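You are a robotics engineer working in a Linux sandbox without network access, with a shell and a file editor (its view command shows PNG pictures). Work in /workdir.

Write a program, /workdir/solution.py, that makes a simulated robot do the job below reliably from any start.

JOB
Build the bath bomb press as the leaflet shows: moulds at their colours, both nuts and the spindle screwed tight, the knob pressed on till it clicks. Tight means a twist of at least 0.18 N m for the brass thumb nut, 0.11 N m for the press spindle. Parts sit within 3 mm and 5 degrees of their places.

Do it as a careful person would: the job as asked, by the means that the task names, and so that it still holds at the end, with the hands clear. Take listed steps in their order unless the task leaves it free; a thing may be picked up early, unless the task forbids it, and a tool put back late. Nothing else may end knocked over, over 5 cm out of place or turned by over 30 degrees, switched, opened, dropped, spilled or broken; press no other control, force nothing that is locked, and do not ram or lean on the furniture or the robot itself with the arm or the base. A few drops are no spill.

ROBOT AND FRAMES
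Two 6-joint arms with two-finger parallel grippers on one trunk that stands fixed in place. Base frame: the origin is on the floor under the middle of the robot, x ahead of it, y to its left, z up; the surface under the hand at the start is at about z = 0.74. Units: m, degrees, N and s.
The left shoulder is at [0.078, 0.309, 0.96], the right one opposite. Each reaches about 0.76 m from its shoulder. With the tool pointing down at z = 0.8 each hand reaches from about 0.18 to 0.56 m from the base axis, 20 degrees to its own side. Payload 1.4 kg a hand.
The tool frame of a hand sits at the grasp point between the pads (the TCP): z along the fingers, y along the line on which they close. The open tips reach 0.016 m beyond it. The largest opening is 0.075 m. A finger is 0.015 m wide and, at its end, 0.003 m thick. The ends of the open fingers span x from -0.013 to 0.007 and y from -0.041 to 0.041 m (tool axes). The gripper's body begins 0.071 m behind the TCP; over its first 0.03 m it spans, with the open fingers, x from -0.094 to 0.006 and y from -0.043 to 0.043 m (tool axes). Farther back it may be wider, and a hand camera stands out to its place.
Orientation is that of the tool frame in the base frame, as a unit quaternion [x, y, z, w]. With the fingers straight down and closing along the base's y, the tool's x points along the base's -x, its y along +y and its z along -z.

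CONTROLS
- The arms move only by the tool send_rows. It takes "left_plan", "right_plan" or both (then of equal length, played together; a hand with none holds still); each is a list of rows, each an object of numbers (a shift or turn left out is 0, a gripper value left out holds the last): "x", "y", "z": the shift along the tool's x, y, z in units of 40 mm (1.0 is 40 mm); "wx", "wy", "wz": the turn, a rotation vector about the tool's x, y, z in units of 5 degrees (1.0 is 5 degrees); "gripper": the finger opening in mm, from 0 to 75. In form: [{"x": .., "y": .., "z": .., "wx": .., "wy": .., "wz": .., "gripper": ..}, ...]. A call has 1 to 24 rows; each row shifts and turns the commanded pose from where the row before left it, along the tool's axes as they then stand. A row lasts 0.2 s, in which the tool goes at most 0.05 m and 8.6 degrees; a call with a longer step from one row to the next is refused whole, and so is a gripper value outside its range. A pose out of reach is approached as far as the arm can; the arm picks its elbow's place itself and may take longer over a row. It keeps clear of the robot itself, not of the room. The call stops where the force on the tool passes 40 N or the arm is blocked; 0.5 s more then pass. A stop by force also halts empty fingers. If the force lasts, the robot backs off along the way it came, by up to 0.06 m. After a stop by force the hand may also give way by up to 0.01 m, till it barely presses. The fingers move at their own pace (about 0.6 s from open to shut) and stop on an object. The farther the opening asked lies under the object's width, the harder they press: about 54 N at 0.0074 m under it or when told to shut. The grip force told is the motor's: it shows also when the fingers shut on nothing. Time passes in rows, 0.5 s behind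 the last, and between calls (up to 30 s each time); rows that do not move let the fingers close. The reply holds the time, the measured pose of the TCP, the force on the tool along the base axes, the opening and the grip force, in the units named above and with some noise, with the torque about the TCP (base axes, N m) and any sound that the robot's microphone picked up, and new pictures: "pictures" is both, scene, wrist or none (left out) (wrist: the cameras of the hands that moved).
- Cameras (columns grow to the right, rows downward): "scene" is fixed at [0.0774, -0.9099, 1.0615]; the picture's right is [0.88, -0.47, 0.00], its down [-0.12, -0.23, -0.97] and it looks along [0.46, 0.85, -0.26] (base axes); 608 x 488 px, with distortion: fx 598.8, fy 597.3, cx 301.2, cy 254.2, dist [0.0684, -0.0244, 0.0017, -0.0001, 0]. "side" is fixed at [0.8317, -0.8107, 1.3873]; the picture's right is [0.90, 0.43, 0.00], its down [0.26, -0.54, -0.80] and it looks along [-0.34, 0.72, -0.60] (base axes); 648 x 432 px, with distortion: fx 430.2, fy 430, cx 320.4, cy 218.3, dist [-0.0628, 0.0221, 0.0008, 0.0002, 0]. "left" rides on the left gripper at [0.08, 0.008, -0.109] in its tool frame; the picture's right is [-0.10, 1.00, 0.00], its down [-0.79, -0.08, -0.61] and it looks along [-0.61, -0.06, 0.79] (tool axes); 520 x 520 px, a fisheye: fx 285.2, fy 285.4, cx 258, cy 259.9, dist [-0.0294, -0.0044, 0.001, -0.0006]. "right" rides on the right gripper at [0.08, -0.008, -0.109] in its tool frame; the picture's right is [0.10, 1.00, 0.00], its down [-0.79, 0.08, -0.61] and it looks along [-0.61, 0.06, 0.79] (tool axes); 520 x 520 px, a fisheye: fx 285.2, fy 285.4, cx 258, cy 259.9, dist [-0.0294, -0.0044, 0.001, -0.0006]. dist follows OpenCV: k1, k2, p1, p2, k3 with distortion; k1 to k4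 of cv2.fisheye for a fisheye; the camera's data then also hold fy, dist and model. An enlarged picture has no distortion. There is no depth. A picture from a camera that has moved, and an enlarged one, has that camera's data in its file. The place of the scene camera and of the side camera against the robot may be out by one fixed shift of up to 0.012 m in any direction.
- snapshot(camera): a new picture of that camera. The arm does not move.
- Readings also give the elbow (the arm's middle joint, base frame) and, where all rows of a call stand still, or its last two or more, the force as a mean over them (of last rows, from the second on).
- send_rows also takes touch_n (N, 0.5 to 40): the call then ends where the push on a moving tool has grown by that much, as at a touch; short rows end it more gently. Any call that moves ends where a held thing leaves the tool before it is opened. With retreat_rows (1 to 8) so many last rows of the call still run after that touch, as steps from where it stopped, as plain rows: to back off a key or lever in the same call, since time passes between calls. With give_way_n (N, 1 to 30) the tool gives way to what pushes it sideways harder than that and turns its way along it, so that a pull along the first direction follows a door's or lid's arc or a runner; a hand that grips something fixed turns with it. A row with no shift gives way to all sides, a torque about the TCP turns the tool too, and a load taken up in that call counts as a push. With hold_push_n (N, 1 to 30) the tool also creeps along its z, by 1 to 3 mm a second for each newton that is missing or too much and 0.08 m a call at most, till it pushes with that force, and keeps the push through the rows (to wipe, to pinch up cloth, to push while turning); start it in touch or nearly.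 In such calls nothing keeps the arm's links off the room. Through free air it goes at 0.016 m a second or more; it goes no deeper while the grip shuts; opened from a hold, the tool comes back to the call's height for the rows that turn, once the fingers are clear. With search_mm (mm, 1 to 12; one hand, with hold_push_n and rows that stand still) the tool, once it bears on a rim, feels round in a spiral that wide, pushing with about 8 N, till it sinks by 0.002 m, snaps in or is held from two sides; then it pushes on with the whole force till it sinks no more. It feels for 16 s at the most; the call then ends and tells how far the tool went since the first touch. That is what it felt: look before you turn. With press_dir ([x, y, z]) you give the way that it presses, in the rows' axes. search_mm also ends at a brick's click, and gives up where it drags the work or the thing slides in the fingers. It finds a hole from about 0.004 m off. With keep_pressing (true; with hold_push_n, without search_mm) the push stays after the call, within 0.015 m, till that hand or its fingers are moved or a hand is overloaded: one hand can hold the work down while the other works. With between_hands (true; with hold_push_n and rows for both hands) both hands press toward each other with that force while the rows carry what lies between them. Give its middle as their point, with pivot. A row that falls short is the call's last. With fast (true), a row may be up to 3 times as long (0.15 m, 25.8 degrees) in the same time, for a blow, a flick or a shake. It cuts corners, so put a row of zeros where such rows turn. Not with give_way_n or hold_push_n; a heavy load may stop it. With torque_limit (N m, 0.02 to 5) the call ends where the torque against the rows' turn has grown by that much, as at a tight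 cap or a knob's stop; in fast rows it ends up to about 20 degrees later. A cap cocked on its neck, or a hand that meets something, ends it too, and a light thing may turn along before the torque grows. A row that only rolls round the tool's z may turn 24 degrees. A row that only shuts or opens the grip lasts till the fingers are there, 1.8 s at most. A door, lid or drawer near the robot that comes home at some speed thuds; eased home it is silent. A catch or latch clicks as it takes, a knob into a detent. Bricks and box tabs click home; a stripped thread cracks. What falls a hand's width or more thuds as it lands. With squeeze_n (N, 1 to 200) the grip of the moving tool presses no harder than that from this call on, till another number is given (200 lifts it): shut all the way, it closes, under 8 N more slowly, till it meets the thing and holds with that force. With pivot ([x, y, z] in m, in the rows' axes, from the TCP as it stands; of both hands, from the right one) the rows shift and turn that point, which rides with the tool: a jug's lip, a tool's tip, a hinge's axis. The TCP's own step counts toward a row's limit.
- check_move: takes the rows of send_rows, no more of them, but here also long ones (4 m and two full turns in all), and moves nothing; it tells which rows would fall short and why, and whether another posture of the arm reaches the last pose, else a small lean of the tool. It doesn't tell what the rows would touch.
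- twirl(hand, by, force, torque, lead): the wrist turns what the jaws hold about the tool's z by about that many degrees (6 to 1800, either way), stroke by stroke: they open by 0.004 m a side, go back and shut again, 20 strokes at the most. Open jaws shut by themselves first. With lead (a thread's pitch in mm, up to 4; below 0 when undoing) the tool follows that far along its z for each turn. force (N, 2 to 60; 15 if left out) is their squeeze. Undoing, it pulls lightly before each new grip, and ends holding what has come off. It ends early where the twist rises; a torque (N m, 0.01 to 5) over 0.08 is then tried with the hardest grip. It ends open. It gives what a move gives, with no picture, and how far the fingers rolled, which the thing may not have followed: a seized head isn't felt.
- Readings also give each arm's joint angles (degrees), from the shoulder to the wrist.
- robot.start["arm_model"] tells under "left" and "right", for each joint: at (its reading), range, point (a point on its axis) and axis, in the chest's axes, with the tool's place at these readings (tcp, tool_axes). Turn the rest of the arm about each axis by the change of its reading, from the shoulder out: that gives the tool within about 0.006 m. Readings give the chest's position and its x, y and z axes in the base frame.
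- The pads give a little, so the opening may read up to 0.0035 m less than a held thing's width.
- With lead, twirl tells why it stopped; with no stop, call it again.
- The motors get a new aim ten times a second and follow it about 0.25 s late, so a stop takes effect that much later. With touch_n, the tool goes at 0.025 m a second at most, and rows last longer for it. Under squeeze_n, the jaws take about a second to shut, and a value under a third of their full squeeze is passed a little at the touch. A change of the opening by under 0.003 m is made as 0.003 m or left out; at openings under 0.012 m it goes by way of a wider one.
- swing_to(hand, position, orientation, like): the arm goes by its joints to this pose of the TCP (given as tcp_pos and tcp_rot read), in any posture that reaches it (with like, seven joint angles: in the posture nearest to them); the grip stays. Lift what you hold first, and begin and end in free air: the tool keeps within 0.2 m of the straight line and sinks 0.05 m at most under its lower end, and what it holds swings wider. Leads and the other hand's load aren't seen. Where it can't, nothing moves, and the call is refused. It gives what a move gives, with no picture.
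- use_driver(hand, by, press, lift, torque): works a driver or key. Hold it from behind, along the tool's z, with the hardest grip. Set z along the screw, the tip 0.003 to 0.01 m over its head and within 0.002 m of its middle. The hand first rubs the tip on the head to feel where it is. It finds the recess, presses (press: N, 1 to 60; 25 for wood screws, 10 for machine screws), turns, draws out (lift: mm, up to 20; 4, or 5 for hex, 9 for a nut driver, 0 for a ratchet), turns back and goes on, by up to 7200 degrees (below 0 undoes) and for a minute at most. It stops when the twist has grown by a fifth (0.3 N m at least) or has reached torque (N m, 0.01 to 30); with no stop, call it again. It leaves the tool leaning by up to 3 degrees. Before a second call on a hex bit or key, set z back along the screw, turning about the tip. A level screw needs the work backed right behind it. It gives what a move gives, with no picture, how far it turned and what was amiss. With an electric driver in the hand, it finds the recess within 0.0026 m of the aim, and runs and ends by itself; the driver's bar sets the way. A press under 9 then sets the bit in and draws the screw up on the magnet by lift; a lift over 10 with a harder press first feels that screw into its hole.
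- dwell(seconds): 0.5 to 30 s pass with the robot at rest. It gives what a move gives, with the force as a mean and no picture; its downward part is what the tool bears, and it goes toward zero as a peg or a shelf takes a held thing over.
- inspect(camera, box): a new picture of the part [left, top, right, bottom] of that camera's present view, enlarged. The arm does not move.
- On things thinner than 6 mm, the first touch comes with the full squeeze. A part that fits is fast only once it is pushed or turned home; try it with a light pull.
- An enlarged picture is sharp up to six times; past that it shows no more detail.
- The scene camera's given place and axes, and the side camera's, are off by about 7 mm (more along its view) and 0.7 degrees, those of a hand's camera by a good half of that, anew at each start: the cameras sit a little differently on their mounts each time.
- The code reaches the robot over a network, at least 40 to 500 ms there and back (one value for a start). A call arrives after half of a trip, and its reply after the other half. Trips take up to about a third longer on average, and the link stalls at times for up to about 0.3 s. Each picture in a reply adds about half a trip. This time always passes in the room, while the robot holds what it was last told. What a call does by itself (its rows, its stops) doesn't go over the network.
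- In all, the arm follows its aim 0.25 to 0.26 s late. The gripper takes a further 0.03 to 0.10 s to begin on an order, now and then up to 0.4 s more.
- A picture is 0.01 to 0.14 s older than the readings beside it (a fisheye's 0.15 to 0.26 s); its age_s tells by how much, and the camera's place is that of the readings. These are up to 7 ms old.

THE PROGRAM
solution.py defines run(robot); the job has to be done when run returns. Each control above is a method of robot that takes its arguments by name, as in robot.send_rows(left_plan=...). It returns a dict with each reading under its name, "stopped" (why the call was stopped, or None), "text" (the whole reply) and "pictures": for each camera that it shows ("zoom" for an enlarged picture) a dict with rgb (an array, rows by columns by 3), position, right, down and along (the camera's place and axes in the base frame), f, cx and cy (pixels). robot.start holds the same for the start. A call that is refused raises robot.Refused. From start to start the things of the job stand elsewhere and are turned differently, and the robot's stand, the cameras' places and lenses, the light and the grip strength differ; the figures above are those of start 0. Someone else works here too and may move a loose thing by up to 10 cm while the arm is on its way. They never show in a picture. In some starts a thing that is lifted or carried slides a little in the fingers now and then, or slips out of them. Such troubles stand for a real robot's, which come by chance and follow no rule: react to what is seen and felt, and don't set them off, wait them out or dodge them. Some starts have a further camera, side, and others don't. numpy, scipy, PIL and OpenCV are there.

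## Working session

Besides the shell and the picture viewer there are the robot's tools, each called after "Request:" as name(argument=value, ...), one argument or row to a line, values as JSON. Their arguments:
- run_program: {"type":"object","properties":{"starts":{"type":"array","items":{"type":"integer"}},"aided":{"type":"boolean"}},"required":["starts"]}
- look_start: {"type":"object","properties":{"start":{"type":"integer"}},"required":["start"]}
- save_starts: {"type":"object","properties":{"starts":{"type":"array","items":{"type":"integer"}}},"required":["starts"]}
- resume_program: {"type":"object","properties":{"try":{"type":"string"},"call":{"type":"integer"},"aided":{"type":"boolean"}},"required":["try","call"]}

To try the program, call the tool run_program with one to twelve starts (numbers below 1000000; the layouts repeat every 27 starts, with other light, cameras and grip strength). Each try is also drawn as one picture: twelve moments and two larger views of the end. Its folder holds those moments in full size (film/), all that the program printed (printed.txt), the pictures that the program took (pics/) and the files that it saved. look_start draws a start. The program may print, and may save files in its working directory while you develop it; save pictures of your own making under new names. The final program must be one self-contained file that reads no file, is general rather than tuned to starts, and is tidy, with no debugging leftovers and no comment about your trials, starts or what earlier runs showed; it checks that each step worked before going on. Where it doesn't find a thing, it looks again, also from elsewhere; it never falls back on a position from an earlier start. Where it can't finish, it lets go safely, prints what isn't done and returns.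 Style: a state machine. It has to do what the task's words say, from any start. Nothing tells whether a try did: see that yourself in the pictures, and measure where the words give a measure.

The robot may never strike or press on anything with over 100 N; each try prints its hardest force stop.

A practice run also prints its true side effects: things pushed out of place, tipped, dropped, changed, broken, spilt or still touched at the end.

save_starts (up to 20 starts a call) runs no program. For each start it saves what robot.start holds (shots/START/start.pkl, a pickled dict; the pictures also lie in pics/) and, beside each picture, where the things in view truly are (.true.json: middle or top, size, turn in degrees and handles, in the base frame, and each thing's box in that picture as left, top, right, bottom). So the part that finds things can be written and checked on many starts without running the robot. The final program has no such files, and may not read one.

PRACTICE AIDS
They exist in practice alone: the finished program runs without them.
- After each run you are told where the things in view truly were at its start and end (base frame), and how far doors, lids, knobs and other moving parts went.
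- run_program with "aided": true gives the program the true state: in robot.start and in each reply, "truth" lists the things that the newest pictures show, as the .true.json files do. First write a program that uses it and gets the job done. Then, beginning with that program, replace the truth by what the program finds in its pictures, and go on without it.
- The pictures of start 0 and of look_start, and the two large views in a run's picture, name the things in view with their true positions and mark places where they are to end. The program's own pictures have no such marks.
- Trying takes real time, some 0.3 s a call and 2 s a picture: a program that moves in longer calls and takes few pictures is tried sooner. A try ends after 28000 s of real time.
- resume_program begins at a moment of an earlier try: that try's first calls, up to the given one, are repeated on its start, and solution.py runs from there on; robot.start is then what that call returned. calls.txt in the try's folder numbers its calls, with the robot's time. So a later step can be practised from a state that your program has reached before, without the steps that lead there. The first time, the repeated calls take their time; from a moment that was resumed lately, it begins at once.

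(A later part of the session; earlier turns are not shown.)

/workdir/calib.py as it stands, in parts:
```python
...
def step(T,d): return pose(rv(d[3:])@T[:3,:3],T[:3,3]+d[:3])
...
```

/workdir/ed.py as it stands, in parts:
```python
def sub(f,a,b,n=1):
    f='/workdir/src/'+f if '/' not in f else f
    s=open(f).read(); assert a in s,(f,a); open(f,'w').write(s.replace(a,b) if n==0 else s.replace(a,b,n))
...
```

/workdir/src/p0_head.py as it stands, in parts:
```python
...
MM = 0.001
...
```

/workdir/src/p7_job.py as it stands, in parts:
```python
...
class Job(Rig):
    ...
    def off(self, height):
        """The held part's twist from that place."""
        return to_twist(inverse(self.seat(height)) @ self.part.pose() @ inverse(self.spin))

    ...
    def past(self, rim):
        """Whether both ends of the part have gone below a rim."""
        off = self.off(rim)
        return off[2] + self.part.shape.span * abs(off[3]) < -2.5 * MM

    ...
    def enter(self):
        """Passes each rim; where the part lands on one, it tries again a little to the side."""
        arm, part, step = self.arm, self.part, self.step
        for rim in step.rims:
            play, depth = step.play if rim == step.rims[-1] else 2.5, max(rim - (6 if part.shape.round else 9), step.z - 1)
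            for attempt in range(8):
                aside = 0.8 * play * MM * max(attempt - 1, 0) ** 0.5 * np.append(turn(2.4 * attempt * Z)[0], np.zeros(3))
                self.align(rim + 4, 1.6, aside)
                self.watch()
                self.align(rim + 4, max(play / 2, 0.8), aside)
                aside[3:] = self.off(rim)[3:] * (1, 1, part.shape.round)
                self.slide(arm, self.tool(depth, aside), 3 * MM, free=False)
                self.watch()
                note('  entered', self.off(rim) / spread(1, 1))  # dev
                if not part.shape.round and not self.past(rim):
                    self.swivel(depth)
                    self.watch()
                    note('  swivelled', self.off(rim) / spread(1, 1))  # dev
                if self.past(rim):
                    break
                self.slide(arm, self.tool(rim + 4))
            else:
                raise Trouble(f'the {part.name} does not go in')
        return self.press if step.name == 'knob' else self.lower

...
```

```bash
cd /workdir; awk '$1>=295 && $1<=385' runs/028_start95/notes.txt | cut -c1-190 | grep -v route
```

```text
 295  521     look r base:0.60 tube:0.86
 295  521     align [ 1.37 -1.05  1.51 -0.34 -0.22 -0.23]
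 296  523     align [-0.27  1.42 -0.62  0.06 -0.09  0.13]
 297  524     align [ 0.24 -0.57 -1.3  -0.13  0.04  0.13]
 299  526     look r base:0.57 tube:0.86
 299  526   entered [-0.17 -0.02 -6.16 -0.29  0.07  0.02]
 299  526 == lower tube right
 301  531     look r base:0.70 pupp:0.32
 301  531   seated [-0.19  0.51  1.03  0.06 -0.22  0.24]
 301  531 == release tube right
 304  534   shifted base [ 2.08  1.08 -0.18 -0.07  0.07  0.17] 0.6 0.73
 304  534     look r base:0.73 tube:0.93
 304  534   sits [0.33 0.29 1.29] 0.6
 304  534 == tick_off tube right
 304  534   ticked [  0.07 137.47   0.4 ]
 304  534 == choose tube right
 304  534   sits [288.64 -71.65 -64.25] [288.24 -71.64 -64.29] 0.4
 304  534 == plan plate right
 304  534   plan right False 1.11 0.12 [ 0.34  0.   -0.94] [590.53 -69.67 755.39] [ 0. -0.  1.]
 304  534 == grasp plate right
 307  556   shifted plate [ 8.57  4.76  0.56  0.03 -0.11  0.01] 0.33 0.97
 307  556     look r bar:0.21 plate:0.97 blue :0.28
 307  556   at grasp [ -3.07  -8.1  -52.92  -0.43   0.17  -0.26]
 309  559   shifted plate [ 3.92  0.05  0.03 -0.09 -0.01  0.06] 0.28 0.98
 309  559     look r bar:0.08 plate:0.98
 309  559   at grasp [ -1.11  -6.14 -28.     0.41  -0.1    0.35]
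 309  559 TROUBLE a pose is out of reach
 309  559 == recover plate right
 312  563     look r base:0.47 bar:0.18 plate:0.90
 312  563 == choose plate right
 312  563   sits [299.94 -68.44 -63.88] [299.63 -68.44 -64.01] 0.2
 312  563 == plan plate right
 312  563   plan right False 0.95 0.22 [ 0.34  0.09 -0.94] [601.82 -66.41 755.64] [ 0. -0.  1.]
 312  563 == grasp plate right
 314  575   shifted blue tray [ 6.19  2.92  0.08 -0.02 -0.07  0.29] 0.28 0.7
 314  575   shifted plate [-3.82 -1.93  0.16  0.02 -0.04 -0.24] 0.64 0.97
 314  575     look r bar:0.26 plate:0.97 blue :0.70
 314  575   at grasp [  2.49   5.9  -47.13   0.14   0.05  -0.06]
 314  575   replan 1.23 0.54
 314  575 == plan plate right
 314  575   plan right False 0.24 0.22 [ 0.5   0.   -0.87] [597.88 -68.36 755.73] [ 0. -0.  1.]
 314  575 == grasp plate right
 316  588     look r bar:0.20 plate:0.91 blue :0.46
 316  588   at grasp [  2.19  -2.91 -53.14   0.35  -0.22   0.15]
 318  591   shifted plate [ 0.66  2.55  0.23  0.09 -0.02  0.32] 0.89 0.99
 318  591     look r bar:0.11 plate:0.99
 318  591   at grasp [ -3.27   1.57 -28.8   -0.39   0.18   0.12]
 320  594     look r bar:0.15 plate:0.76
 320  594   at grasp [-0.39 -0.96 -0.02 -0.08  0.2   0.26]
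 321  596   took plate 43.7
 323  598   shifted plate [-0.11 -0.38 -3.34 -0.47  0.69  0.12] 0.9 0.99
 323  598     look r bar:0.28 nut:0.43 plate:0.99
 323  598   in hand [ 0.11  0.04  1.46  0.28 -0.23  0.03]
 323  598 == set_down plate right
 323  598   stage [ 380.   -460.    742.27] [0. 0. 1.] [0. 0. 1.]
 326  606     look r plate:0.97
 329  611   set down [ 0.54 -2.25 -3.65 -0.42 -0.2  -0.3 ]
 332  614     look r nut:0.33 nut:0.32 plate:0.99
 332  614 == choose plate right
 332  614   sits [  79.56 -462.8   -83.27] [  76.83 -462.78  -82.38] 0.7
 332  614 == plan plate right
 332  614   plan right True -0.13 0.88 [ 0.  0. -1.] [ 381.79 -461.79  738.32] [-0.  0.  1.]
 332  614 == grasp plate right
 334  619     look r plate:0.94
 334  619   at grasp [ -0.47   0.63 -49.62   0.23  -0.27   0.18]
 336  621     look r plate:0.95
 336  621   at grasp [ -1.06   0.7  -28.62  -0.15  -0.29  -0.21]
 338  624     look r plate:0.91
 338  624   at grasp [ 0.17  0.02  0.3   0.18  0.39 -0.04]
 339  626   took plate 43.7
 341  628     look r plate:0.97
 341  628   in hand [-0.72 -0.19 -0.99 -0.64 -0.67  0.03]
 341  628 == bring plate right
 344  639     look r base:0.83 plate:0.87
 346  643     look l base:0.69
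 346  643 == enter plate right
 346  643     align [-5.29  0.69  9.05 -0.03  1.    0.1 ]
 347  646     align [ 0.08  0.14  0.47 -0.1   0.16 -0.06]
 348  646     look r plate:0.86
 349  646   shifted plate [-0.02  0.07 -3.9   0.15  0.49  0.59] 0.49 0.85
 349  646     look l base:0.69
 349  646     align [ 0.41  0.03 -3.11 -0.3  -0.37  0.49]
 350  648     align [ 0.01  0.09  1.42 -0.29 -0.06  0.21]
 352  650   shifted plate [ 0.02 -0.15  3.14 -0.35 -0.08 -0.37] 0.77 0.94
 352  650     look r base:0.75 plate:0.94
 353  650     look l base:0.70
 353  650   entered [-0.37  0.27 -6.33  0.02 -0.17 -0.32]
 353  650     align [-0.37  0.27 12.67  0.02 -0.17 -0.32]
 354  654     align [-0.3  -0.18  0.93  0.2  -0.16 -0.16]
 355  654     look r base:0.90 plate:0.95
 356  654     look l base:0.67
 356  654     align [-0.4  -0.24  0.68  0.21 -0.17 -0.2 ]
 357  656     align [-0.33 -0.81 -0.66 -0.33  0.07 -0.21]
 358  658     align [-0.12  0.2  -1.62 -0.14  0.11  0.43]
 359  659     align [-0.61 -0.47 -0.16 -0.41 -0.01 -0.04]
 360  660     align [ 0.39 -0.64  0.39 -0.38  0.18  0.02]
 362  662     look r base:0.97 plate:0.89
 363  662   shifted plate [-0.13  0.67 -1.31 -1.05 -0.02 -0.51] 0.51 0.77
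 363  662     look l base:0.63
 363  662   entered [ 0.53  0.4  -6.16  1.   -0.09 -0.47]
 363  662 == lower plate right
 365  665   shifted plate [ 0.15 -1.48  0.95 -5.71 -0.18  0.39] 0.56 0.88
 365  665     look r base:0.93 plate:0.88
 366  665     look l base:0.67
 366  665   seated [ 0.96  0.17 16.05  6.66 -0.78 -0.24]
 368  669   shifted plate [ 0.22 -1.27 -0.71 -5.84 -0.17  0.03] 0.23 0.96
 368  669     look r base:0.93 plate:0.96
 369  669     look l base:0.66
 369  669   seated [ 0.84  0.26 16.14  6.78 -0.65 -0.27]
 369  669 TROUBLE the plate sticks
 369  669 == recover plate right
 372  678     look r plate:0.92
 372  678 == choose plate right
 372  678 == set_down plate right
 372  678   stage [400. -80. 740.] [0. 0. 1.] [0. 0. 1.]
 374  683     look r plate:0.93
 377  688   set down [-0.3  -3.54 -0.76 -0.54  0.2   0.21]
 380  691     look r tupp:0.18 plate:0.97
 380  691 == choose plate right
 380  691   sits [100.09 -78.46 -82.61] [ 98.93 -78.46 -82.39] 0.6
 380  691 == plan plate right
 380  691   plan right True 0.03 0.88 [ 0.  0. -1.] [401.31 -76.86 738.97] [-0. -0.  1.]
 380  691 == grasp plate right
 382  696   shifted blue tray [-7.6   4.78 -0.14 -0.03 -0.01 -0.57] 0.38 0.59
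 382  696     look r plate:0.96 blue :0.59
 382  696   at grasp [ -1.37   1.59 -51.43  -0.3   -0.1    0.16]
 384  698     look r plate:0.95
 384  698   at grasp [  0.97  -0.82 -30.08   0.34   0.13   0.17]
```

View /workdir/runs/028_start95/film.png

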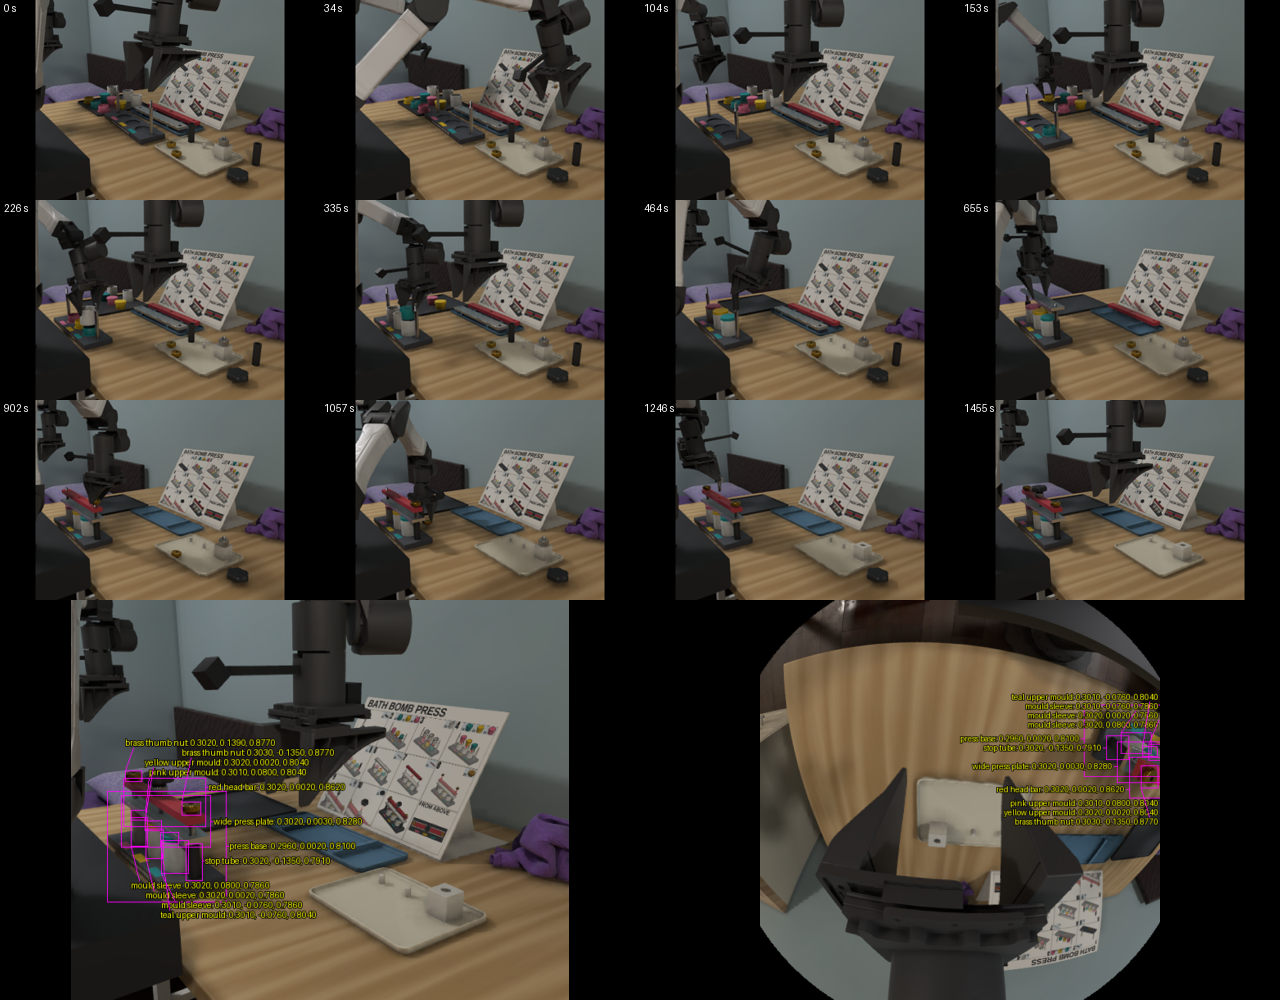

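```bash
cd /workdir; for f in runs/02[2-8]*/notes.txt; do awk -v f=$f '/== /{st=$4; nm=$5} (nm=="plate"||nm=="bar") && /entered|swivelled|seated|TROUBLE/{print substr(f,6,12), nm, $0}' $f; done | cut -c1-130 | tail -120
```

```text
022_start27/ plate  381  694   entered [ 1.23  1.11 -4.07  0.04 -0.23 -0.05]
022_start27/ plate  391  707   entered [ 0.09  0.36 -5.6  -0.08 -0.15 -0.14]
022_start27/ plate  394  711   seated [ 0.35  0.48  3.5   0.17  0.1  -0.12]
022_start27/ bar  441  796   entered [ 0.96  0.14 -2.93  1.58 -0.54 -0.25]
022_start27/ bar  444  800   seated [ 1.28  0.39 11.48  5.15 -0.85 -0.26]
022_start27/ bar  447  804   seated [ 1.31  0.44 11.42  5.24 -0.81 -0.28]
022_start27/ bar  447  804 TROUBLE the bar sticks
022_start27/ bar  448  807 TROUBLE right hand out of reach, approached as far as the arm can
022_start27/ bar  449  808 TROUBLE right hand out of reach, approached as far as the arm can
022_start27/ bar  450  809 TROUBLE right hand out of reach, approached as far as the arm can
022_start27/ bar  451  810 TROUBLE right hand out of reach, approached as far as the arm can
022_start27/ bar  452  811 TROUBLE right hand out of reach, approached as far as the arm can
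022_start27/ bar  453  812 TROUBLE right hand out of reach, approached as far as the arm can
022_start27/ bar  454  813 TROUBLE right hand out of reach, approached as far as the arm can
022_start27/ bar  455  814 TROUBLE right hand out of reach, approached as far as the arm can
022_start27/ bar  456  816 TROUBLE right hand out of reach, approached as far as the arm can
022_start27/ bar  457  817 TROUBLE right hand out of reach, approached as far as the arm can
022_start27/ bar  458  818 TROUBLE right hand out of reach, approached as far as the arm can
022_start27/ bar  459  819 TROUBLE right hand out of reach, approached as far as the arm can
022_start28/ plate  364  684 TROUBLE left hand out of reach, approached as far as the arm can
022_start28/ plate  385  724 TROUBLE a part has slipped out of the fingers
022_start28/ plate  412  783   entered [ 0.15 -0.55 -7.11 -0.03 -0.77 -0.07]
022_start28/ plate  424  797   entered [ 0.17 -0.87 -5.49 -0.7   0.13 -0.26]
022_start28/ plate  427  801   seated [ 0.07  0.15  5.1   0.65 -0.36 -0.11]
022_start28/ bar  435  820 TROUBLE the bar is not where it was
022_start28/ bar  444  833 TROUBLE the bar is not where it was
022_start28/ bar  455  852 TROUBLE the right hand is held up
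022_start28/ bar  462  862 TROUBLE the bar is not where it was
022_start28/ bar  467  872 TROUBLE the bar is not where it was
022_start28/ bar  472  881 TROUBLE the bar is not where it was
022_start28/ bar  485  912 TROUBLE a pose is out of reach
022_start28/ bar  492  924 TROUBLE the bar is not where it was
022_start29/ plate  375  627   entered [ 0.72 -0.3  -5.85 -0.95  0.35 -0.24]
022_start29/ plate  382  635   entered [ 0.47 -0.04 -4.64  0.17 -0.47 -0.02]
022_start29/ plate  385  638   seated [ 0.6  -0.12  3.53  0.05  0.11 -0.04]
022_start29/ bar  397  664 TROUBLE the right hand is held up
022_start29/ bar  415  698 TROUBLE the right hand is held up
022_start29/ bar  427  722 TROUBLE the right hand is held up
022_start29/ bar  445  755 TROUBLE the right hand is held up
022_start29/ bar  448  758 TROUBLE the bar is out of reach
022_start29/ bar  451  762 TROUBLE the bar is out of reach
022_start29/ bar  454  766 TROUBLE the bar is out of reach
022_start29/ bar  456  769 TROUBLE the bar is out of reach
022_start29/ bar  457  769 TROUBLE the bar is out of reach
022_start29/ bar  458  769 TROUBLE the bar is out of reach
022_start29/ bar  459  769 TROUBLE the bar is out of reach
022_start51/ plate  393  568   entered [-0.36 -0.97 -3.66 -0.31  0.12  0.13]
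022_start51/ plate  399  573   entered [-0.03  0.78 -4.53 -0.34 -0.16 -0.13]
022_start51/ plate  402  575   seated [-0.13  1.29  3.59  0.36  0.02 -0.28]
022_start51/ bar  455  646   entered [ 1.02 -0.34 -5.87 -0.88 -0.99 -0.03]
022_start51/ bar  458  649   seated [ 0.81  0.87  0.16  2.61 -0.65 -0.13]
023_start55/ plate  408  598 TROUBLE a part has slipped out of the fingers
023_start55/ plate  413  604 TROUBLE the plate is not where it was
023_start55/ plate  436  631   entered [ 0.89 -0.7  -8.66  0.07 -0.81 -0.03]
023_start55/ plate  447  641   entered [ 0.24  0.08 -7.72  0.07  0.26  0.14]
023_start55/ plate  450  643   seated [ 0.54  0.16  6.28  0.07  0.1  -0.17]
023_start55/ bar  506  727   entered [ 0.63  0.45 -8.42  0.01 -0.02 -0.07]
023_start55/ bar  509  730   seated [-0.11  0.19 -0.53  0.25  0.04  0.21]
023_start56/ plate  382  543   entered [ 0.98  0.31 -8.37  0.03  0.14 -0.11]
023_start56/ plate  393  552   entered [-0.47 -0.41 -9.33 -0.21  0.29  0.19]
023_start56/ plate  396  554   seated [-0.2   1.1   6.41  1.75  0.15  0.22]
023_start56/ bar  411  579 TROUBLE the right hand is held up
023_start56/ bar  426  600 TROUBLE the right hand is held up
023_start56/ bar  439  617 TROUBLE the right hand is held up
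023_start56/ bar  452  634 TROUBLE the right hand is held up
023_start56/ bar  463  650 TROUBLE the right hand is held up
023_start56/ bar  480  671 TROUBLE the right hand is held up
023_start56/ bar  583  986 TROUBLE no bar is in sight
023_start56/ bar  685 1276 TROUBLE no bar is in sight
023_start68/ plate  389  693 TROUBLE the plate is not where it was
023_start68/ plate  391  697 TROUBLE stopped in row 7 (right hand): the force on the tool passed its limit at 40 N (the readings a
023_start68/ plate  397  718 TROUBLE the plate is not where it was
023_start68/ plate  406  748 TROUBLE the plate is not where it was
023_start68/ plate  416  770 TROUBLE the right hand is held up
023_start68/ plate  422  790 TROUBLE the plate is not where it was
023_start68/ plate  428  806 TROUBLE the plate is not where it was
023_start68/ plate  431  813 TROUBLE the right hand is held up
023_start68/ plate  435  821 TROUBLE stopped in row 3 (right hand): the force on the tool passed its limit at 40 N (the readings a
023_start68/ plate  438  825 TROUBLE stopped in row 2 (right hand): the force on the tool passed its limit at 40 N (the readings a
023_start68/ plate  441  831 TROUBLE the right hand is held up
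028_start100 plate  332  752 TROUBLE a part has slipped out of the fingers
028_start100 plate  364  850   entered [ 0.13  1.01 -9.72  0.09 -0.4   0.07]
028_start100 plate  373  862   entered [-0.57  0.92 -2.36  0.25 -0.03 -0.68]
028_start100 plate  376  867   swivelled [ 0.18 -0.13 -9.77  0.06 -0.16  0.  ]
028_start100 plate  379  871   seated [-0.26  0.06  5.43  0.07 -0.16  0.02]
028_start100 bar  429  972   entered [-0.02 -0.21 -6.7  -0.3   0.04 -0.12]
028_start100 bar  432  976   seated [ 0.03 -0.41 -1.09 -0.11 -0.01 -0.14]
028_start82/ plate  380  743   entered [ 0.13  1.35 -7.04 -0.81  0.84 -0.11]
028_start82/ plate  388  752   entered [-0.5  -0.09 -8.45  0.14 -0.22  0.09]
028_start82/ plate  391  755   seated [-0.29  0.65  3.84  1.91 -0.79  0.15]
028_start82/ bar  442  855   entered [-0.38  0.21 -6.92  0.29  0.16 -0.05]
028_start82/ bar  445  858   seated [ 0.11 -0.11 -0.14  0.05 -0.04 -0.12]
028_start83/ plate  377  717   entered [ 0.2   1.65 -7.35  0.04  0.69  0.47]
028_start83/ plate  385  725   entered [-0.36  0.   -9.69 -0.04  0.25  0.05]
028_start83/ plate  388  729   seated [ 0.18 -0.12  4.98 -0.05 -0.35 -0.18]
028_start83/ bar  436  827   entered [-0.04 -1.05 -9.58 -0.3   0.33 -0.37]
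028_start83/ bar  439  830   seated [-0.12 -1.19 -0.85 -0.04  0.25 -0.12]
028_start95/ plate  309  559 TROUBLE a pose is out of reach
028_start95/ plate  353  650   entered [-0.37  0.27 -6.33  0.02 -0.17 -0.32]
028_start95/ plate  363  662   entered [ 0.53  0.4  -6.16  1.   -0.09 -0.47]
028_start95/ plate  366  665   seated [ 0.96  0.17 16.05  6.66 -0.78 -0.24]
028_start95/ plate  369  669   seated [ 0.84  0.26 16.14  6.78 -0.65 -0.27]
028_start95/ plate  369  669 TROUBLE the plate sticks
028_start95/ plate  401  723   entered [-0.4   0.89 -8.78  0.04 -0.52  0.18]
028_start95/ plate  412  736   entered [-0.29 -0.44 -8.28 -0.4  -0.1   0.07]
028_start95/ plate  415  739   seated [ 0.36  0.57  4.21  0.06  0.16 -0.1 ]
028_start95/ bar  466  835   entered [ -1.02  -0.64 -11.26   0.24   0.56   0.1 ]
028_start95/ bar  469  838   seated [-0.4  -0.41 -0.77 -0.01  0.   -0.01]
```

```bash
cd /workdir; awk '$1>=455 && $1<=520' runs/028_start100/notes.txt | cut -c1-170 | grep -v route
```

```text
 455 1024     align [ 0.51 -0.44 -0.87 -0.27 -0.01 -0.07]
 456 1024     look r base:0.74 nut:0.89
 456 1024     align [ 0.34 -0.24 -0.91 -0.33 -0.16 -0.01]
 458 1027     look r base:0.69 nut:0.91
 458 1027   entered [-0.33  0.18 -2.42 -0.27 -0.58 -0.11]
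 459 1029     align [-0.07 -1.37  1.34 -0.27 -0.23 -0.1 ]
 460 1029     look r base:0.72 nut:0.89
 460 1029     align [-0.22 -1.11  1.36 -0.3  -0.33 -0.01]
 461 1032     align [1.06 1.11 0.78 0.71 0.12 0.  ]
 462 1033     align [-1.28 -0.6  -0.67  0.4   0.24  0.  ]
 463 1034     align [-0.52 -0.53 -0.69  0.33  0.39  0.  ]
 465 1036     look r base:0.71 nut:0.91
 465 1036   entered [ 0.   -0.21 -2.39  0.13  0.06 -0.05]
 466 1039     align [-1.65  0.11 -4.24 -0.18  0.18 -0.05]
 467 1040     align [ 0.26  0.86  3.91  0.09 -0.05 -0.05]
 468 1042     align [ 0.01 -0.57 -1.86  0.23  0.01 -0.05]
 469 1042     look r base:0.69 nut:0.89
 469 1042     align [-0.15 -0.42 -1.88  0.18 -0.07 -0.02]
 471 1045     look r base:0.71 nut:0.92
 471 1045   entered [-0.01 -0.34 -2.47  0.12  0.08  0.  ]
 472 1047     align [ 1.72  0.72  0.63  0.19 -0.07 -0.  ]
 473 1049     align [-0.16 -1.12  1.33  0.05 -0.13 -0.  ]
 474 1049     look r base:0.68 nut:0.86
 474 1049     align [-0.04 -1.44  1.23 -0.06 -0.24 -0.07]
 475 1051     align [ 0.02  1.45 -0.86 -0.15  0.17 -0.06]
 476 1052     align [-0.92 -0.44  0.18 -0.08  0.02 -0.07]
 477 1054     align [-0.12 -0.14  0.08 -0.08  0.02 -0.07]
 479 1056     look r base:0.67 nut:0.93
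 479 1056   entered [-0.45 -0.   -2.4  -0.31 -0.42  0.04]
 480 1058     align [-0.12 -1.05 -0.32 -0.35 -0.17  0.26]
 481 1058     look r base:0.75 nut:0.93
 481 1058     align [-0.04 -0.73 -0.16 -0.35 -0.28  0.35]
 483 1061     look r base:0.75 nut:0.91
 483 1061   entered [-0.24 -0.3  -2.08 -0.51 -0.29  0.15]
 484 1064     align [-0.15  0.14 -3.05 -0.1   0.52 -0.12]
 485 1065     align [-0.96  0.49  3.14  0.1  -0.28 -0.1 ]
 486 1066     align [ 1.25  1.   -0.19  0.26 -0.48  0.15]
 487 1068     align [ 0.   -0.45  0.7   0.44 -0.3   0.01]
 488 1068     look r base:0.69 nut:0.91
 488 1068     align [-0.35 -0.22  0.63  0.42 -0.33  0.13]
 490 1070     look r base:0.73 nut:0.92
 490 1070   entered [-0.14 -0.7  -1.99  0.54 -0.55  0.35]
 491 1073     align [ 0.43 -1.26 -2.18 -0.25  0.26  0.07]
 492 1073   shifted nut [-0.19 -0.01 -0.74  0.13  1.92  0.01] 0.84 0.92
 492 1073     look r base:0.65 nut:0.92
 492 1073     align [ 1.38 -1.48 -2.8  -1.37 -1.48 -0.05]
 493 1076     align [ 0.25 -0.38  1.24  0.06 -0.23 -0.03]
 495 1078     look r base:0.74 nut:0.96
 495 1078   entered [-0.6   2.18 -0.25  0.23 -0.56  0.03]
 496 1080 TROUBLE the nut does not go in
 496 1080 == recover nut right
 498 1082     look r nut:0.93
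 498 1082 == choose nut right
 498 1082 == set_down nut right
 498 1082   stage [ 380. -140.  740.] [0. 0. 1.] [0. 0. 1.]
 500 1090     look r nut:0.87
 502 1094   set down [-0.03 -0.25 -0.36 -0.18  0.02  0.04]
 505 1098     look r nut:0.89
 505 1098 == choose nut right
 505 1098   sits [  88.61   -5.1  -130.09] 1.5
 505 1098   sits [  88.61   -5.1  -130.09] 1.5
 505 1098 == plan nut right
 505 1098   plan right True 0.85 0.0 [ 0.  0. -1.] [ 380.79 -140.31  738.62] [0.01 0.02 1.  ]
 505 1098 == grasp nut right
 508 1118     look r nut:0.78
 508 1118   at grasp [ -0.09   0.05 -52.72  -0.4   -0.13   0.25]
 510 1121     look r nut:0.81
 510 1121   at grasp [  0.62  -0.16 -26.18   0.05  -0.72   0.16]
 512 1124     look r nut:0.77
 512 1124   at grasp [-0.32  0.31  0.05  0.34 -0.17 -0.37]
 513 1126   took nut 28.3
 515 1128     look r nut:0.92
 515 1128   in hand [-0.29  0.02 -0.36  0.01  1.05  0.38]
 515 1128 == bring nut right
 518 1140     look r base:0.75 nut:0.90
 518 1140 == enter nut right
 518 1140     align [-2.8   0.57  9.77 -0.25  0.13 -0.28]
 519 1143     align [ 0.33 -1.06 -1.46 -0.13  0.2  -0.06]
 520 1143     look r base:0.76 nut:0.91
 520 1143     align [ 0.11 -0.82 -1.3  -0.24  0.06  0.07]
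```

```bash
cd /workdir; for f in runs/02[2-8]*/notes.txt; do awk -v f=$f '/== /{st=$4; nm=$5; if($6=="lower"||$6=="upper") nm=$6} /entered/{s=$0; sub(/.*\[/,"",s); split(s,a," "); print nm, a[3]}' $f; done | sort -k1,1 -k2,2n | awk '{if($1!=p) printf "\n%s:", $1; p=$1; printf " %.1f",$2}'; echo; for f in runs/02[2-8]*/notes.txt; do awk -v f=$f '/== /{st=$4; nm=$5} (nm=="nut"||nm=="spindle"||nm=="knob") && /entered|seated|TROUBLE|sits|pressed/{print substr(f,6,12), nm, $0}' $f; done | cut -c1-130 | grep -v "out of reach" | awk '!/sits/ || $7+0>-5 && $7+0<5 && $6!="[" ' | grep -v "028_start100\|sits" | tail -70
```

```text
bar: -11.3 -9.6 -8.4 -6.9 -6.7 -5.9 -2.9
knob: -5.4 -5.3 -5.0
lower: -7.0 -6.3 -6.3 -6.2 -6.2 -6.1 -6.0 -6.0 -5.9 -5.8 -5.7 -5.7 -5.5 -5.4 -5.4 -5.3 -5.2 -5.2 -5.1 -5.0 -4.9 -4.9 -4.8 -4.5 -4.4 -4.3 -4.2 -4.0 -3.9 -3.8 -3.6 -3.5 -3.4 -3.3 -2.9 -2.8 -2.7 -2.4 -0.7
nut: -3.7 -3.7 -3.5 -3.5 -3.3 -3.3 -3.2 -3.1 -3.1 -3.1 -2.9 -2.7 -2.5 -2.4 -2.4 -2.4 -2.3 -2.1 -2.0 -2.0 -0.2
plate: -9.7 -9.7 -9.3 -8.8 -8.7 -8.4 -8.4 -8.3 -7.7 -7.3 -7.1 -7.0 -6.3 -6.2 -5.8 -5.6 -5.5 -4.6 -4.5 -4.1 -3.7 -2.4
sleeve: -7.9 -7.3 -6.8 -6.7 -6.6 -6.5 -6.3 -6.3 -6.2 -6.2 -6.1 -6.0 -6.0 -5.9 -5.9 -5.8 -5.8 -5.6 -5.6 -5.6 -5.4 -5.4 -5.3 -5.3 -5.2 -5.2 -5.2 -5.1 -4.7 -4.7 -4.5 -4.4 -4.4 -4.2 -3.9 -3.8
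spindle: -7.2 -6.6 -5.6
tube: -10.0 -8.5 -7.6 -7.5 -7.4 -7.3 -7.1 -7.0 -6.8 -6.7 -6.7 -6.6 -6.6 -6.4 -6.3 -6.3 -6.2 -6.2 -6.2 -6.2 -6.0 -5.9 -5.9 -5.8 -5.8 -5.7 -5.7 -5.6 -5.6 -5.5 -5.5 -5.5 -5.4 -5.4 -5.3 -5.1 -5.0 -4.8 -4.7 -4.6 -4.2 -4.2 -4.0 -3.7 -3.6 -3.6 -1.6 -1.1 -0.9 -0.7
upper: -8.4 -7.3 -7.2 -6.8 -6.8 -6.8 -6.7 -6.7 -6.6 -6.6 -6.6 -6.5 -6.5 -6.3 -6.2 -6.2 -6.2 -6.1 -6.1 -5.8 -5.7 -5.6 -5.6 -5.5 -5.5 -5.4 -5.3 -5.2 -5.0 -5.0 -4.9 -4.9 -4.8 -4.6 -4.5 -4.5 -4.4 -4.3 -4.2 -4.0 -4.0 -3.1 -2.7
022_start51/ nut  498  707   entered [-0.78  1.26 -3.31  0.27 -0.09  0.06]
022_start51/ nut  500  709   seated [-0.79  1.05  6.57  0.41 -0.15  0.05]
022_start51/ nut  561  834   entered [-0.45  0.59 -3.69  0.43  0.16  0.01]
022_start51/ nut  563  836   seated [-0.75  1.02  6.45  0.31  0.43  0.47]
022_start51/ spindle  631  980   entered [ 0.7   0.75 -7.2   0.26  0.04 -0.12]
022_start51/ spindle  633  982   seated [ 0.79 -0.62  8.   -0.02  0.07  0.48]
022_start51/ knob  711 1126   entered [-0.73 -0.83 -5.26 -0.18  0.11  0.18]
022_start51/ knob  713 1128    pressed 0.007 3.1 
022_start51/ knob  714 1130    pressed 0.014 6.6 
022_start51/ knob  715 1131    pressed 0.021 9.0 
022_start51/ knob  716 1132    pressed 0.028 12.2 
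022_start51/ knob  717 1134    pressed 0.035 15.2 snap
023_start55/ nut  534  766   entered [ 0.84 -0.07 -2.69  0.03 -0.41 -0.13]
023_start55/ nut  536  768   seated [ 1.   -0.41  7.37 -0.26 -0.46 -0.15]
023_start55/ nut  589  892 TROUBLE the nut is not where it was
023_start55/ nut  622  947 TROUBLE a part has slipped out of the fingers
023_start55/ nut  681 1036   entered [ 0.21 -0.32 -2.89 -0.07  0.01 -0.5 ]
023_start55/ nut  683 1038   seated [ 0.43  0.14  7.12 -0.26 -0.03  0.34]
023_start55/ spindle  743 1160 TROUBLE a part has slipped out of the fingers
023_start55/ spindle  787 1378 TROUBLE the spindle is not where it was
023_start55/ spindle  804 1450 TROUBLE the spindle is not where it was
023_start55/ spindle  824 1531 TROUBLE the spindle is not where it was
023_start55/ spindle  835 1564 TROUBLE the spindle is not where it was
023_start55/ spindle  855 1651 TROUBLE the spindle is not where it was
023_start55/ spindle  871 1737 TROUBLE the spindle is not where it was
028_start82/ nut  469  898   entered [ 0.64 -0.58 -3.09 -0.35 -0.49 -0.03]
028_start82/ nut  471  900   seated [ 0.68 -0.99  7.13 -0.16 -0.59  0.46]
028_start82/ nut  557 1090   entered [ 0.47  0.05 -3.53 -0.2  -0.37  0.35]
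028_start82/ nut  559 1091   seated [ 0.4   0.08  6.27 -0.15 -0.15 -0.03]
028_start82/ spindle  610 1210 TROUBLE the spindle is not where it was
028_start82/ spindle  629 1234 TROUBLE the fingers missed the spindle
028_start83/ nut  455  858 TROUBLE a part has slipped out of the fingers
028_start83/ nut  480  915   entered [-0.11  0.33 -3.33 -0.39 -0.54 -0.25]
028_start83/ nut  482  917   seated [ 0.26 -0.53  6.61 -0.49 -0.49  0.09]
028_start83/ nut  560 1090   entered [ 0.19  0.56 -3.67 -0.1   0.23  0.18]
028_start83/ nut  562 1092   seated [ 0.12  0.37  6.28 -0.25  0.07  0.1 ]
028_start83/ spindle  631 1244   entered [ 0.    0.61 -6.63  0.19 -0.12  0.05]
028_start83/ spindle  633 1247   seated [ 1.18  1.09  9.55  0.26 -0.2  -0.01]
028_start83/ knob  707 1412   entered [-0.15  0.18 -4.96 -0.04 -0.16  0.1 ]
028_start83/ knob  709 1415    pressed 0.007 -0.6 
028_start83/ knob  710 1417    pressed 0.014 5.6 
028_start83/ knob  711 1418    pressed 0.021 9.2 
028_start83/ knob  712 1420    pressed 0.028 13.9 
028_start83/ knob  713 1421    pressed 0.035 13.7 
028_start83/ knob  714 1423    pressed 0.042 17.1 snap
028_start95/ nut  494  881   entered [ 0.24  0.51 -2.32 -0.09 -0.23  0.19]
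028_start95/ nut  504  893   entered [ 0.72 -0.48 -3.14 -1.45 -1.93 -0.06]
028_start95/ nut  506  896   seated [ 0.8  -0.26  6.78 -0.67 -1.44  0.32]
028_start95/ nut  590 1101   entered [ 0.71  0.77 -3.46 -0.33 -0.13 -0.09]
028_start95/ nut  592 1103   seated [ 0.56  0.43  6.29  0.03  0.19 -0.11]
028_start95/ spindle  662 1259   entered [-0.11  1.33 -5.61 -0.11 -0.21  0.26]
028_start95/ spindle  664 1261   seated [-0.39  0.27 10.55  0.14  0.02 -0.15]
028_start95/ knob  730 1429   entered [-0.21 -0.37 -5.42 -0.2  -0.47  0.11]
028_start95/ knob  732 1433    pressed 0.007 2.6 
028_start95/ knob  733 1434    pressed 0.014 6.7 
028_start95/ knob  734 1436    pressed 0.021 9.2 
028_start95/ knob  735 1438    pressed 0.028 11.9 
028_start95/ knob  736 1439    pressed 0.035 14.8 
028_start95/ knob  737 1441    pressed 0.042 16.9 snap
```

```bash
cd /workdir; cat > e1.py <<'E'
from ed import *
sub('p7_job.py',"""        off = self.off(rim)
        return off[2] + self.part.shape.span * abs(off[3]) < -2.5 * MM""","""        step, shape, off = self.step, self.part.shape, self.off(rim)
        return off[2] + shape.span * abs(off[3]) < -min(0.4 * (rim - step.z - step.short), 2.4 if shape.round else 4) * MM""")
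sub('p7_job.py',"(6 if part.shape.round else 9), step.z - 1)","(6 if part.shape.round else 12), step.z - 1)")
E
./py e1.py; ./build.sh; (timeout 400 ./py fake.py q 28 > /tmp/a.out 2>&1 &) ; timeout 400 ./py fake.py q 29 | tail -5; sleep 20; tail -5 /tmp/a.out; cat src/p8_run.py src/p0_head.py; cat src/dev.py
```

```text
The press is built.
29 cpu 106 robot 812s looks 213 tlo:l5 ylo:l5 plo:l5 sle:l30 sle:l25 sle:l45 (400,40|0>0) sle:l0 tup:l0 yup:l0 pup:l0 tub:r20 tub:r25 pla:r11 (400,-79|0>0) pla:r0 bar:r27 (400,-79|16>0) bar:r0 nut:r0 nut:r0 (400,0|0>0) nut:l0 spi:r20 kno:r0
The press is built.
28 cpu 89 robot 757s looks 205 tlo:l5 ylo:l5 plo:l5 sle:l25 sle:l20 sle:l45 (400,20|0>0) sle:l0 tup:l0 yup:l0 pup:l0 tub:r20 tub:r25 pla:r20 (400,-119|0>0) pla:r0 bar:r65 (385,-459|49>0) bar:r0 nut:r0 nut:r0 (400,0|0>0) nut:l0 spi:r35 kno:r0


def run(robot):
    job = Job(robot)
    state = job.survey
    while state:
        try:
            state = state()
        except (Trouble, np.linalg.LinAlgError) as trouble:
            print(f'Trouble with the {job.step.name}: {trouble}')
            state = job.recover
"""Builds the bath bomb press with two arms, guided by the hand cameras.

One Kalman filter holds the errors of both arms and the poses of all things; it is fed by
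fitting the things' outlines to the pictures. A state machine takes the leaflet's steps in
order, checks each one and repeats what has failed. Lengths are metres, angles radians.
"""
import contextlib
import itertools
from dataclasses import dataclass, replace
from functools import cached_property, lru_cache
from operator import itemgetter

import cv2
import numpy as np
from scipy.spatial import ConvexHull
from scipy.spatial.transform import Rotation

MM = 0.001
DEG = np.pi / 180
X, Y, Z = np.eye(3)
FIRST = itemgetter(0)


import pickle, os, time, sys, traceback
np.set_printoptions(precision=2, suppress=True, linewidth=200)
class Rec:
    def __init__(s, robot):
        s.r = robot; s.start = robot.start; s.Refused = robot.Refused; s.f = open('log.pkl', 'wb'); s.put(('start', {}, robot.start)); s.n = 0; s.clock = 0
    def put(s, x): pickle.dump(x, s.f); s.f.flush()
    def __getattr__(s, n):
        def f(**k):
            j = s.__dict__.get('job'); key = j and j.arm.side + '_plan'
            if j and j.arm.held and s.state in ('bring', 'set_down') and len(k.get(key, ())) > 7:
                w = next((w for w in DROP if w in j.step.name and DROP[w]), None)
                if w:
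                    share = DROP[w].pop(0)
                    if share is not None:
                        rows = [dict(r) for r in k[key][:max(3, int(share * len(k[key])))]]; rows[-2]['gripper'] = 75; note('DROP', share)
                        r = s.r.send_rows(**{key: rows}); s.put((n, {key: rows}, r)); s.n += 1
                        r = s.r.send_rows(**{key: [{'gripper': 0}]}); r = dict(r, stopped='the held thing left the tool'); s.put((n, {}, r)); s.n += 1; return r
            r = getattr(s.r, n)(**k); s.put((n, k, r)); s.n += 1; s.clock = r.get('clock', s.clock); return r
        return f
REC = None
def note(*a):
    with open('notes.txt', 'a') if REC else open(os.dup(1), 'w') as f: print('%4d %4.0f' % (REC.n, REC.clock) if REC else '', *a, file=f)
def shown(rig, v):
    W = rig.world; sc = 1.5
    note('    look', v.arm.side[0], ' '.join('%s:%.2f' % (t.name[:1] + t.name[-11:-8] if ' m' in t.name else t.name[:5], t.fit.merit()) for t in W.things if t.fit and (t.fit.merit() < 0.5 and len(t.fit.pixels) > 40 and 'tray' not in t.name or t in rig.watched or t is v.arm.held)))
    if not REC: return
    im = cv2.resize(v.rgb, None, fx=sc, fy=sc, interpolation=cv2.INTER_CUBIC); im = (255 * np.clip(im / np.percentile(im, 99), 0, 1) ** 0.8).astype('uint8'); cam = v.arm.camera.pose()
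    for t in W.things:
        T = inverse(cam) @ t.pose(); e = visible(v, t.shape, T, v.screens + W.screens(cam, t))[0]
        for u in v.project(carry(T, e[:, :3])): cv2.circle(im, tuple(int(x) for x in ((u + 0.5) * sc - 0.5) * 16), 12, (0, 255, 0) if t.seen() else (255, 0, 0), -1, cv2.LINE_AA, 4)
    os.makedirs('ov', exist_ok=True); cv2.imwrite('ov/%04d.jpg' % REC.n, im[..., ::-1])
class Un(pickle.Unpickler):
    def find_class(s, m, n): return globals()[n] if n in globals() and not m.startswith(('numpy', 'scipy')) else super().find_class(m, n)
class Pk(pickle.Pickler):
    def reducer_override(s, o):
        if isinstance(o, type) and globals().get(o.__name__) is o and not o.__module__.startswith(('numpy', 'scipy')): return eval, (repr(o.__name__),)
        return NotImplemented
def dump(x):
    seen_ = {}
    def go(o):
        if id(o) in seen_: return seen_[id(o)]
        if isinstance(o, Shape): return ('@shape', next((k for k in SHAPES if SHAPES[k] is o), None))
        if isinstance(o, (list, tuple, set)): return type(o)(go(e) for e in o)
        if isinstance(o, dict): return ['@dict'] + [(go(k), go(v)) for k, v in o.items()]
        if globals().get(type(o).__name__) is type(o) and hasattr(o, '__dict__'):
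            d = seen_[id(o)] = {'@': type(o).__name__}
            d.update({k: go(v) for k, v in o.__dict__.items() if k != 'robot'}); return d
        return o
    return go(x)
def undump(x):
    seen_ = {}
    def go(o):
        if isinstance(o, tuple) and len(o) == 2 and isinstance(o[0], str) and o[0] == '@shape': return SHAPES.get(o[1])
        if isinstance(o, list) and o and isinstance(o[0], str) and o[0] == '@dict': return {go(k): go(v) for k, v in o[1:]}
        if isinstance(o, (list, tuple)): return type(o)(go(e) for e in o)
        if isinstance(o, dict):
            if id(o) not in seen_:
                r = seen_[id(o)] = object.__new__(globals()[o['@']]); r.__dict__.update({k: go(v) for k, v in o.items() if k != '@'})
            return seen_[id(o)]
        return o
    return go(x)
def checkpoint(job, state):
    note('==', state.__name__, job.step.name if job.step else '', job.arm.side if job.arm else '')
    if REC:
        os.makedirs('st', exist_ok=True); os.path.exists('st/%04d.pkl' % REC.n) or pickle.dump((state.__name__, dump(job)), open('st/%04d.pkl' % REC.n, 'wb'))
def restore(path):
    name, d = pickle.load(open(path, 'rb')); job = undump(d); return job, getattr(job, name)
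def run(robot):
    global REC
    REC = Rec(robot)
    if RESUME:
        job, state = restore(RESUME); job.robot = REC; [setattr(a.hand,'shape',hand_shape(a.opening)) for a in job.arms]; REC.n = int(RESUME[-8:-4])
    else:
        job = Job(REC); state = job.survey
    REC.job = job; t0 = time.time(); said = []
    try:
        while state:
            checkpoint(job, state); REC.state = state.__name__
            try:
                state = state()
            except Trouble as trouble:
                note('TROUBLE', trouble); said.append('%d %s: %s' % (REC.n, job.step.name, str(trouble)[-45:])); state = job.recover
    except Exception:
        note(traceback.format_exc()); print(traceback.format_exc()[-300:])
    print('%.0f s real, %.0f s;' % (time.time() - t0, REC.clock), '; '.join(said[:12]))
DROP = {}
SKIP = ()
def skipped(step): return any(s in step.name for s in SKIP)
```

```bash
cd /workdir; cp lib.py solution.py; cp -r src bak/src_v6
```

```text
(no output)
```

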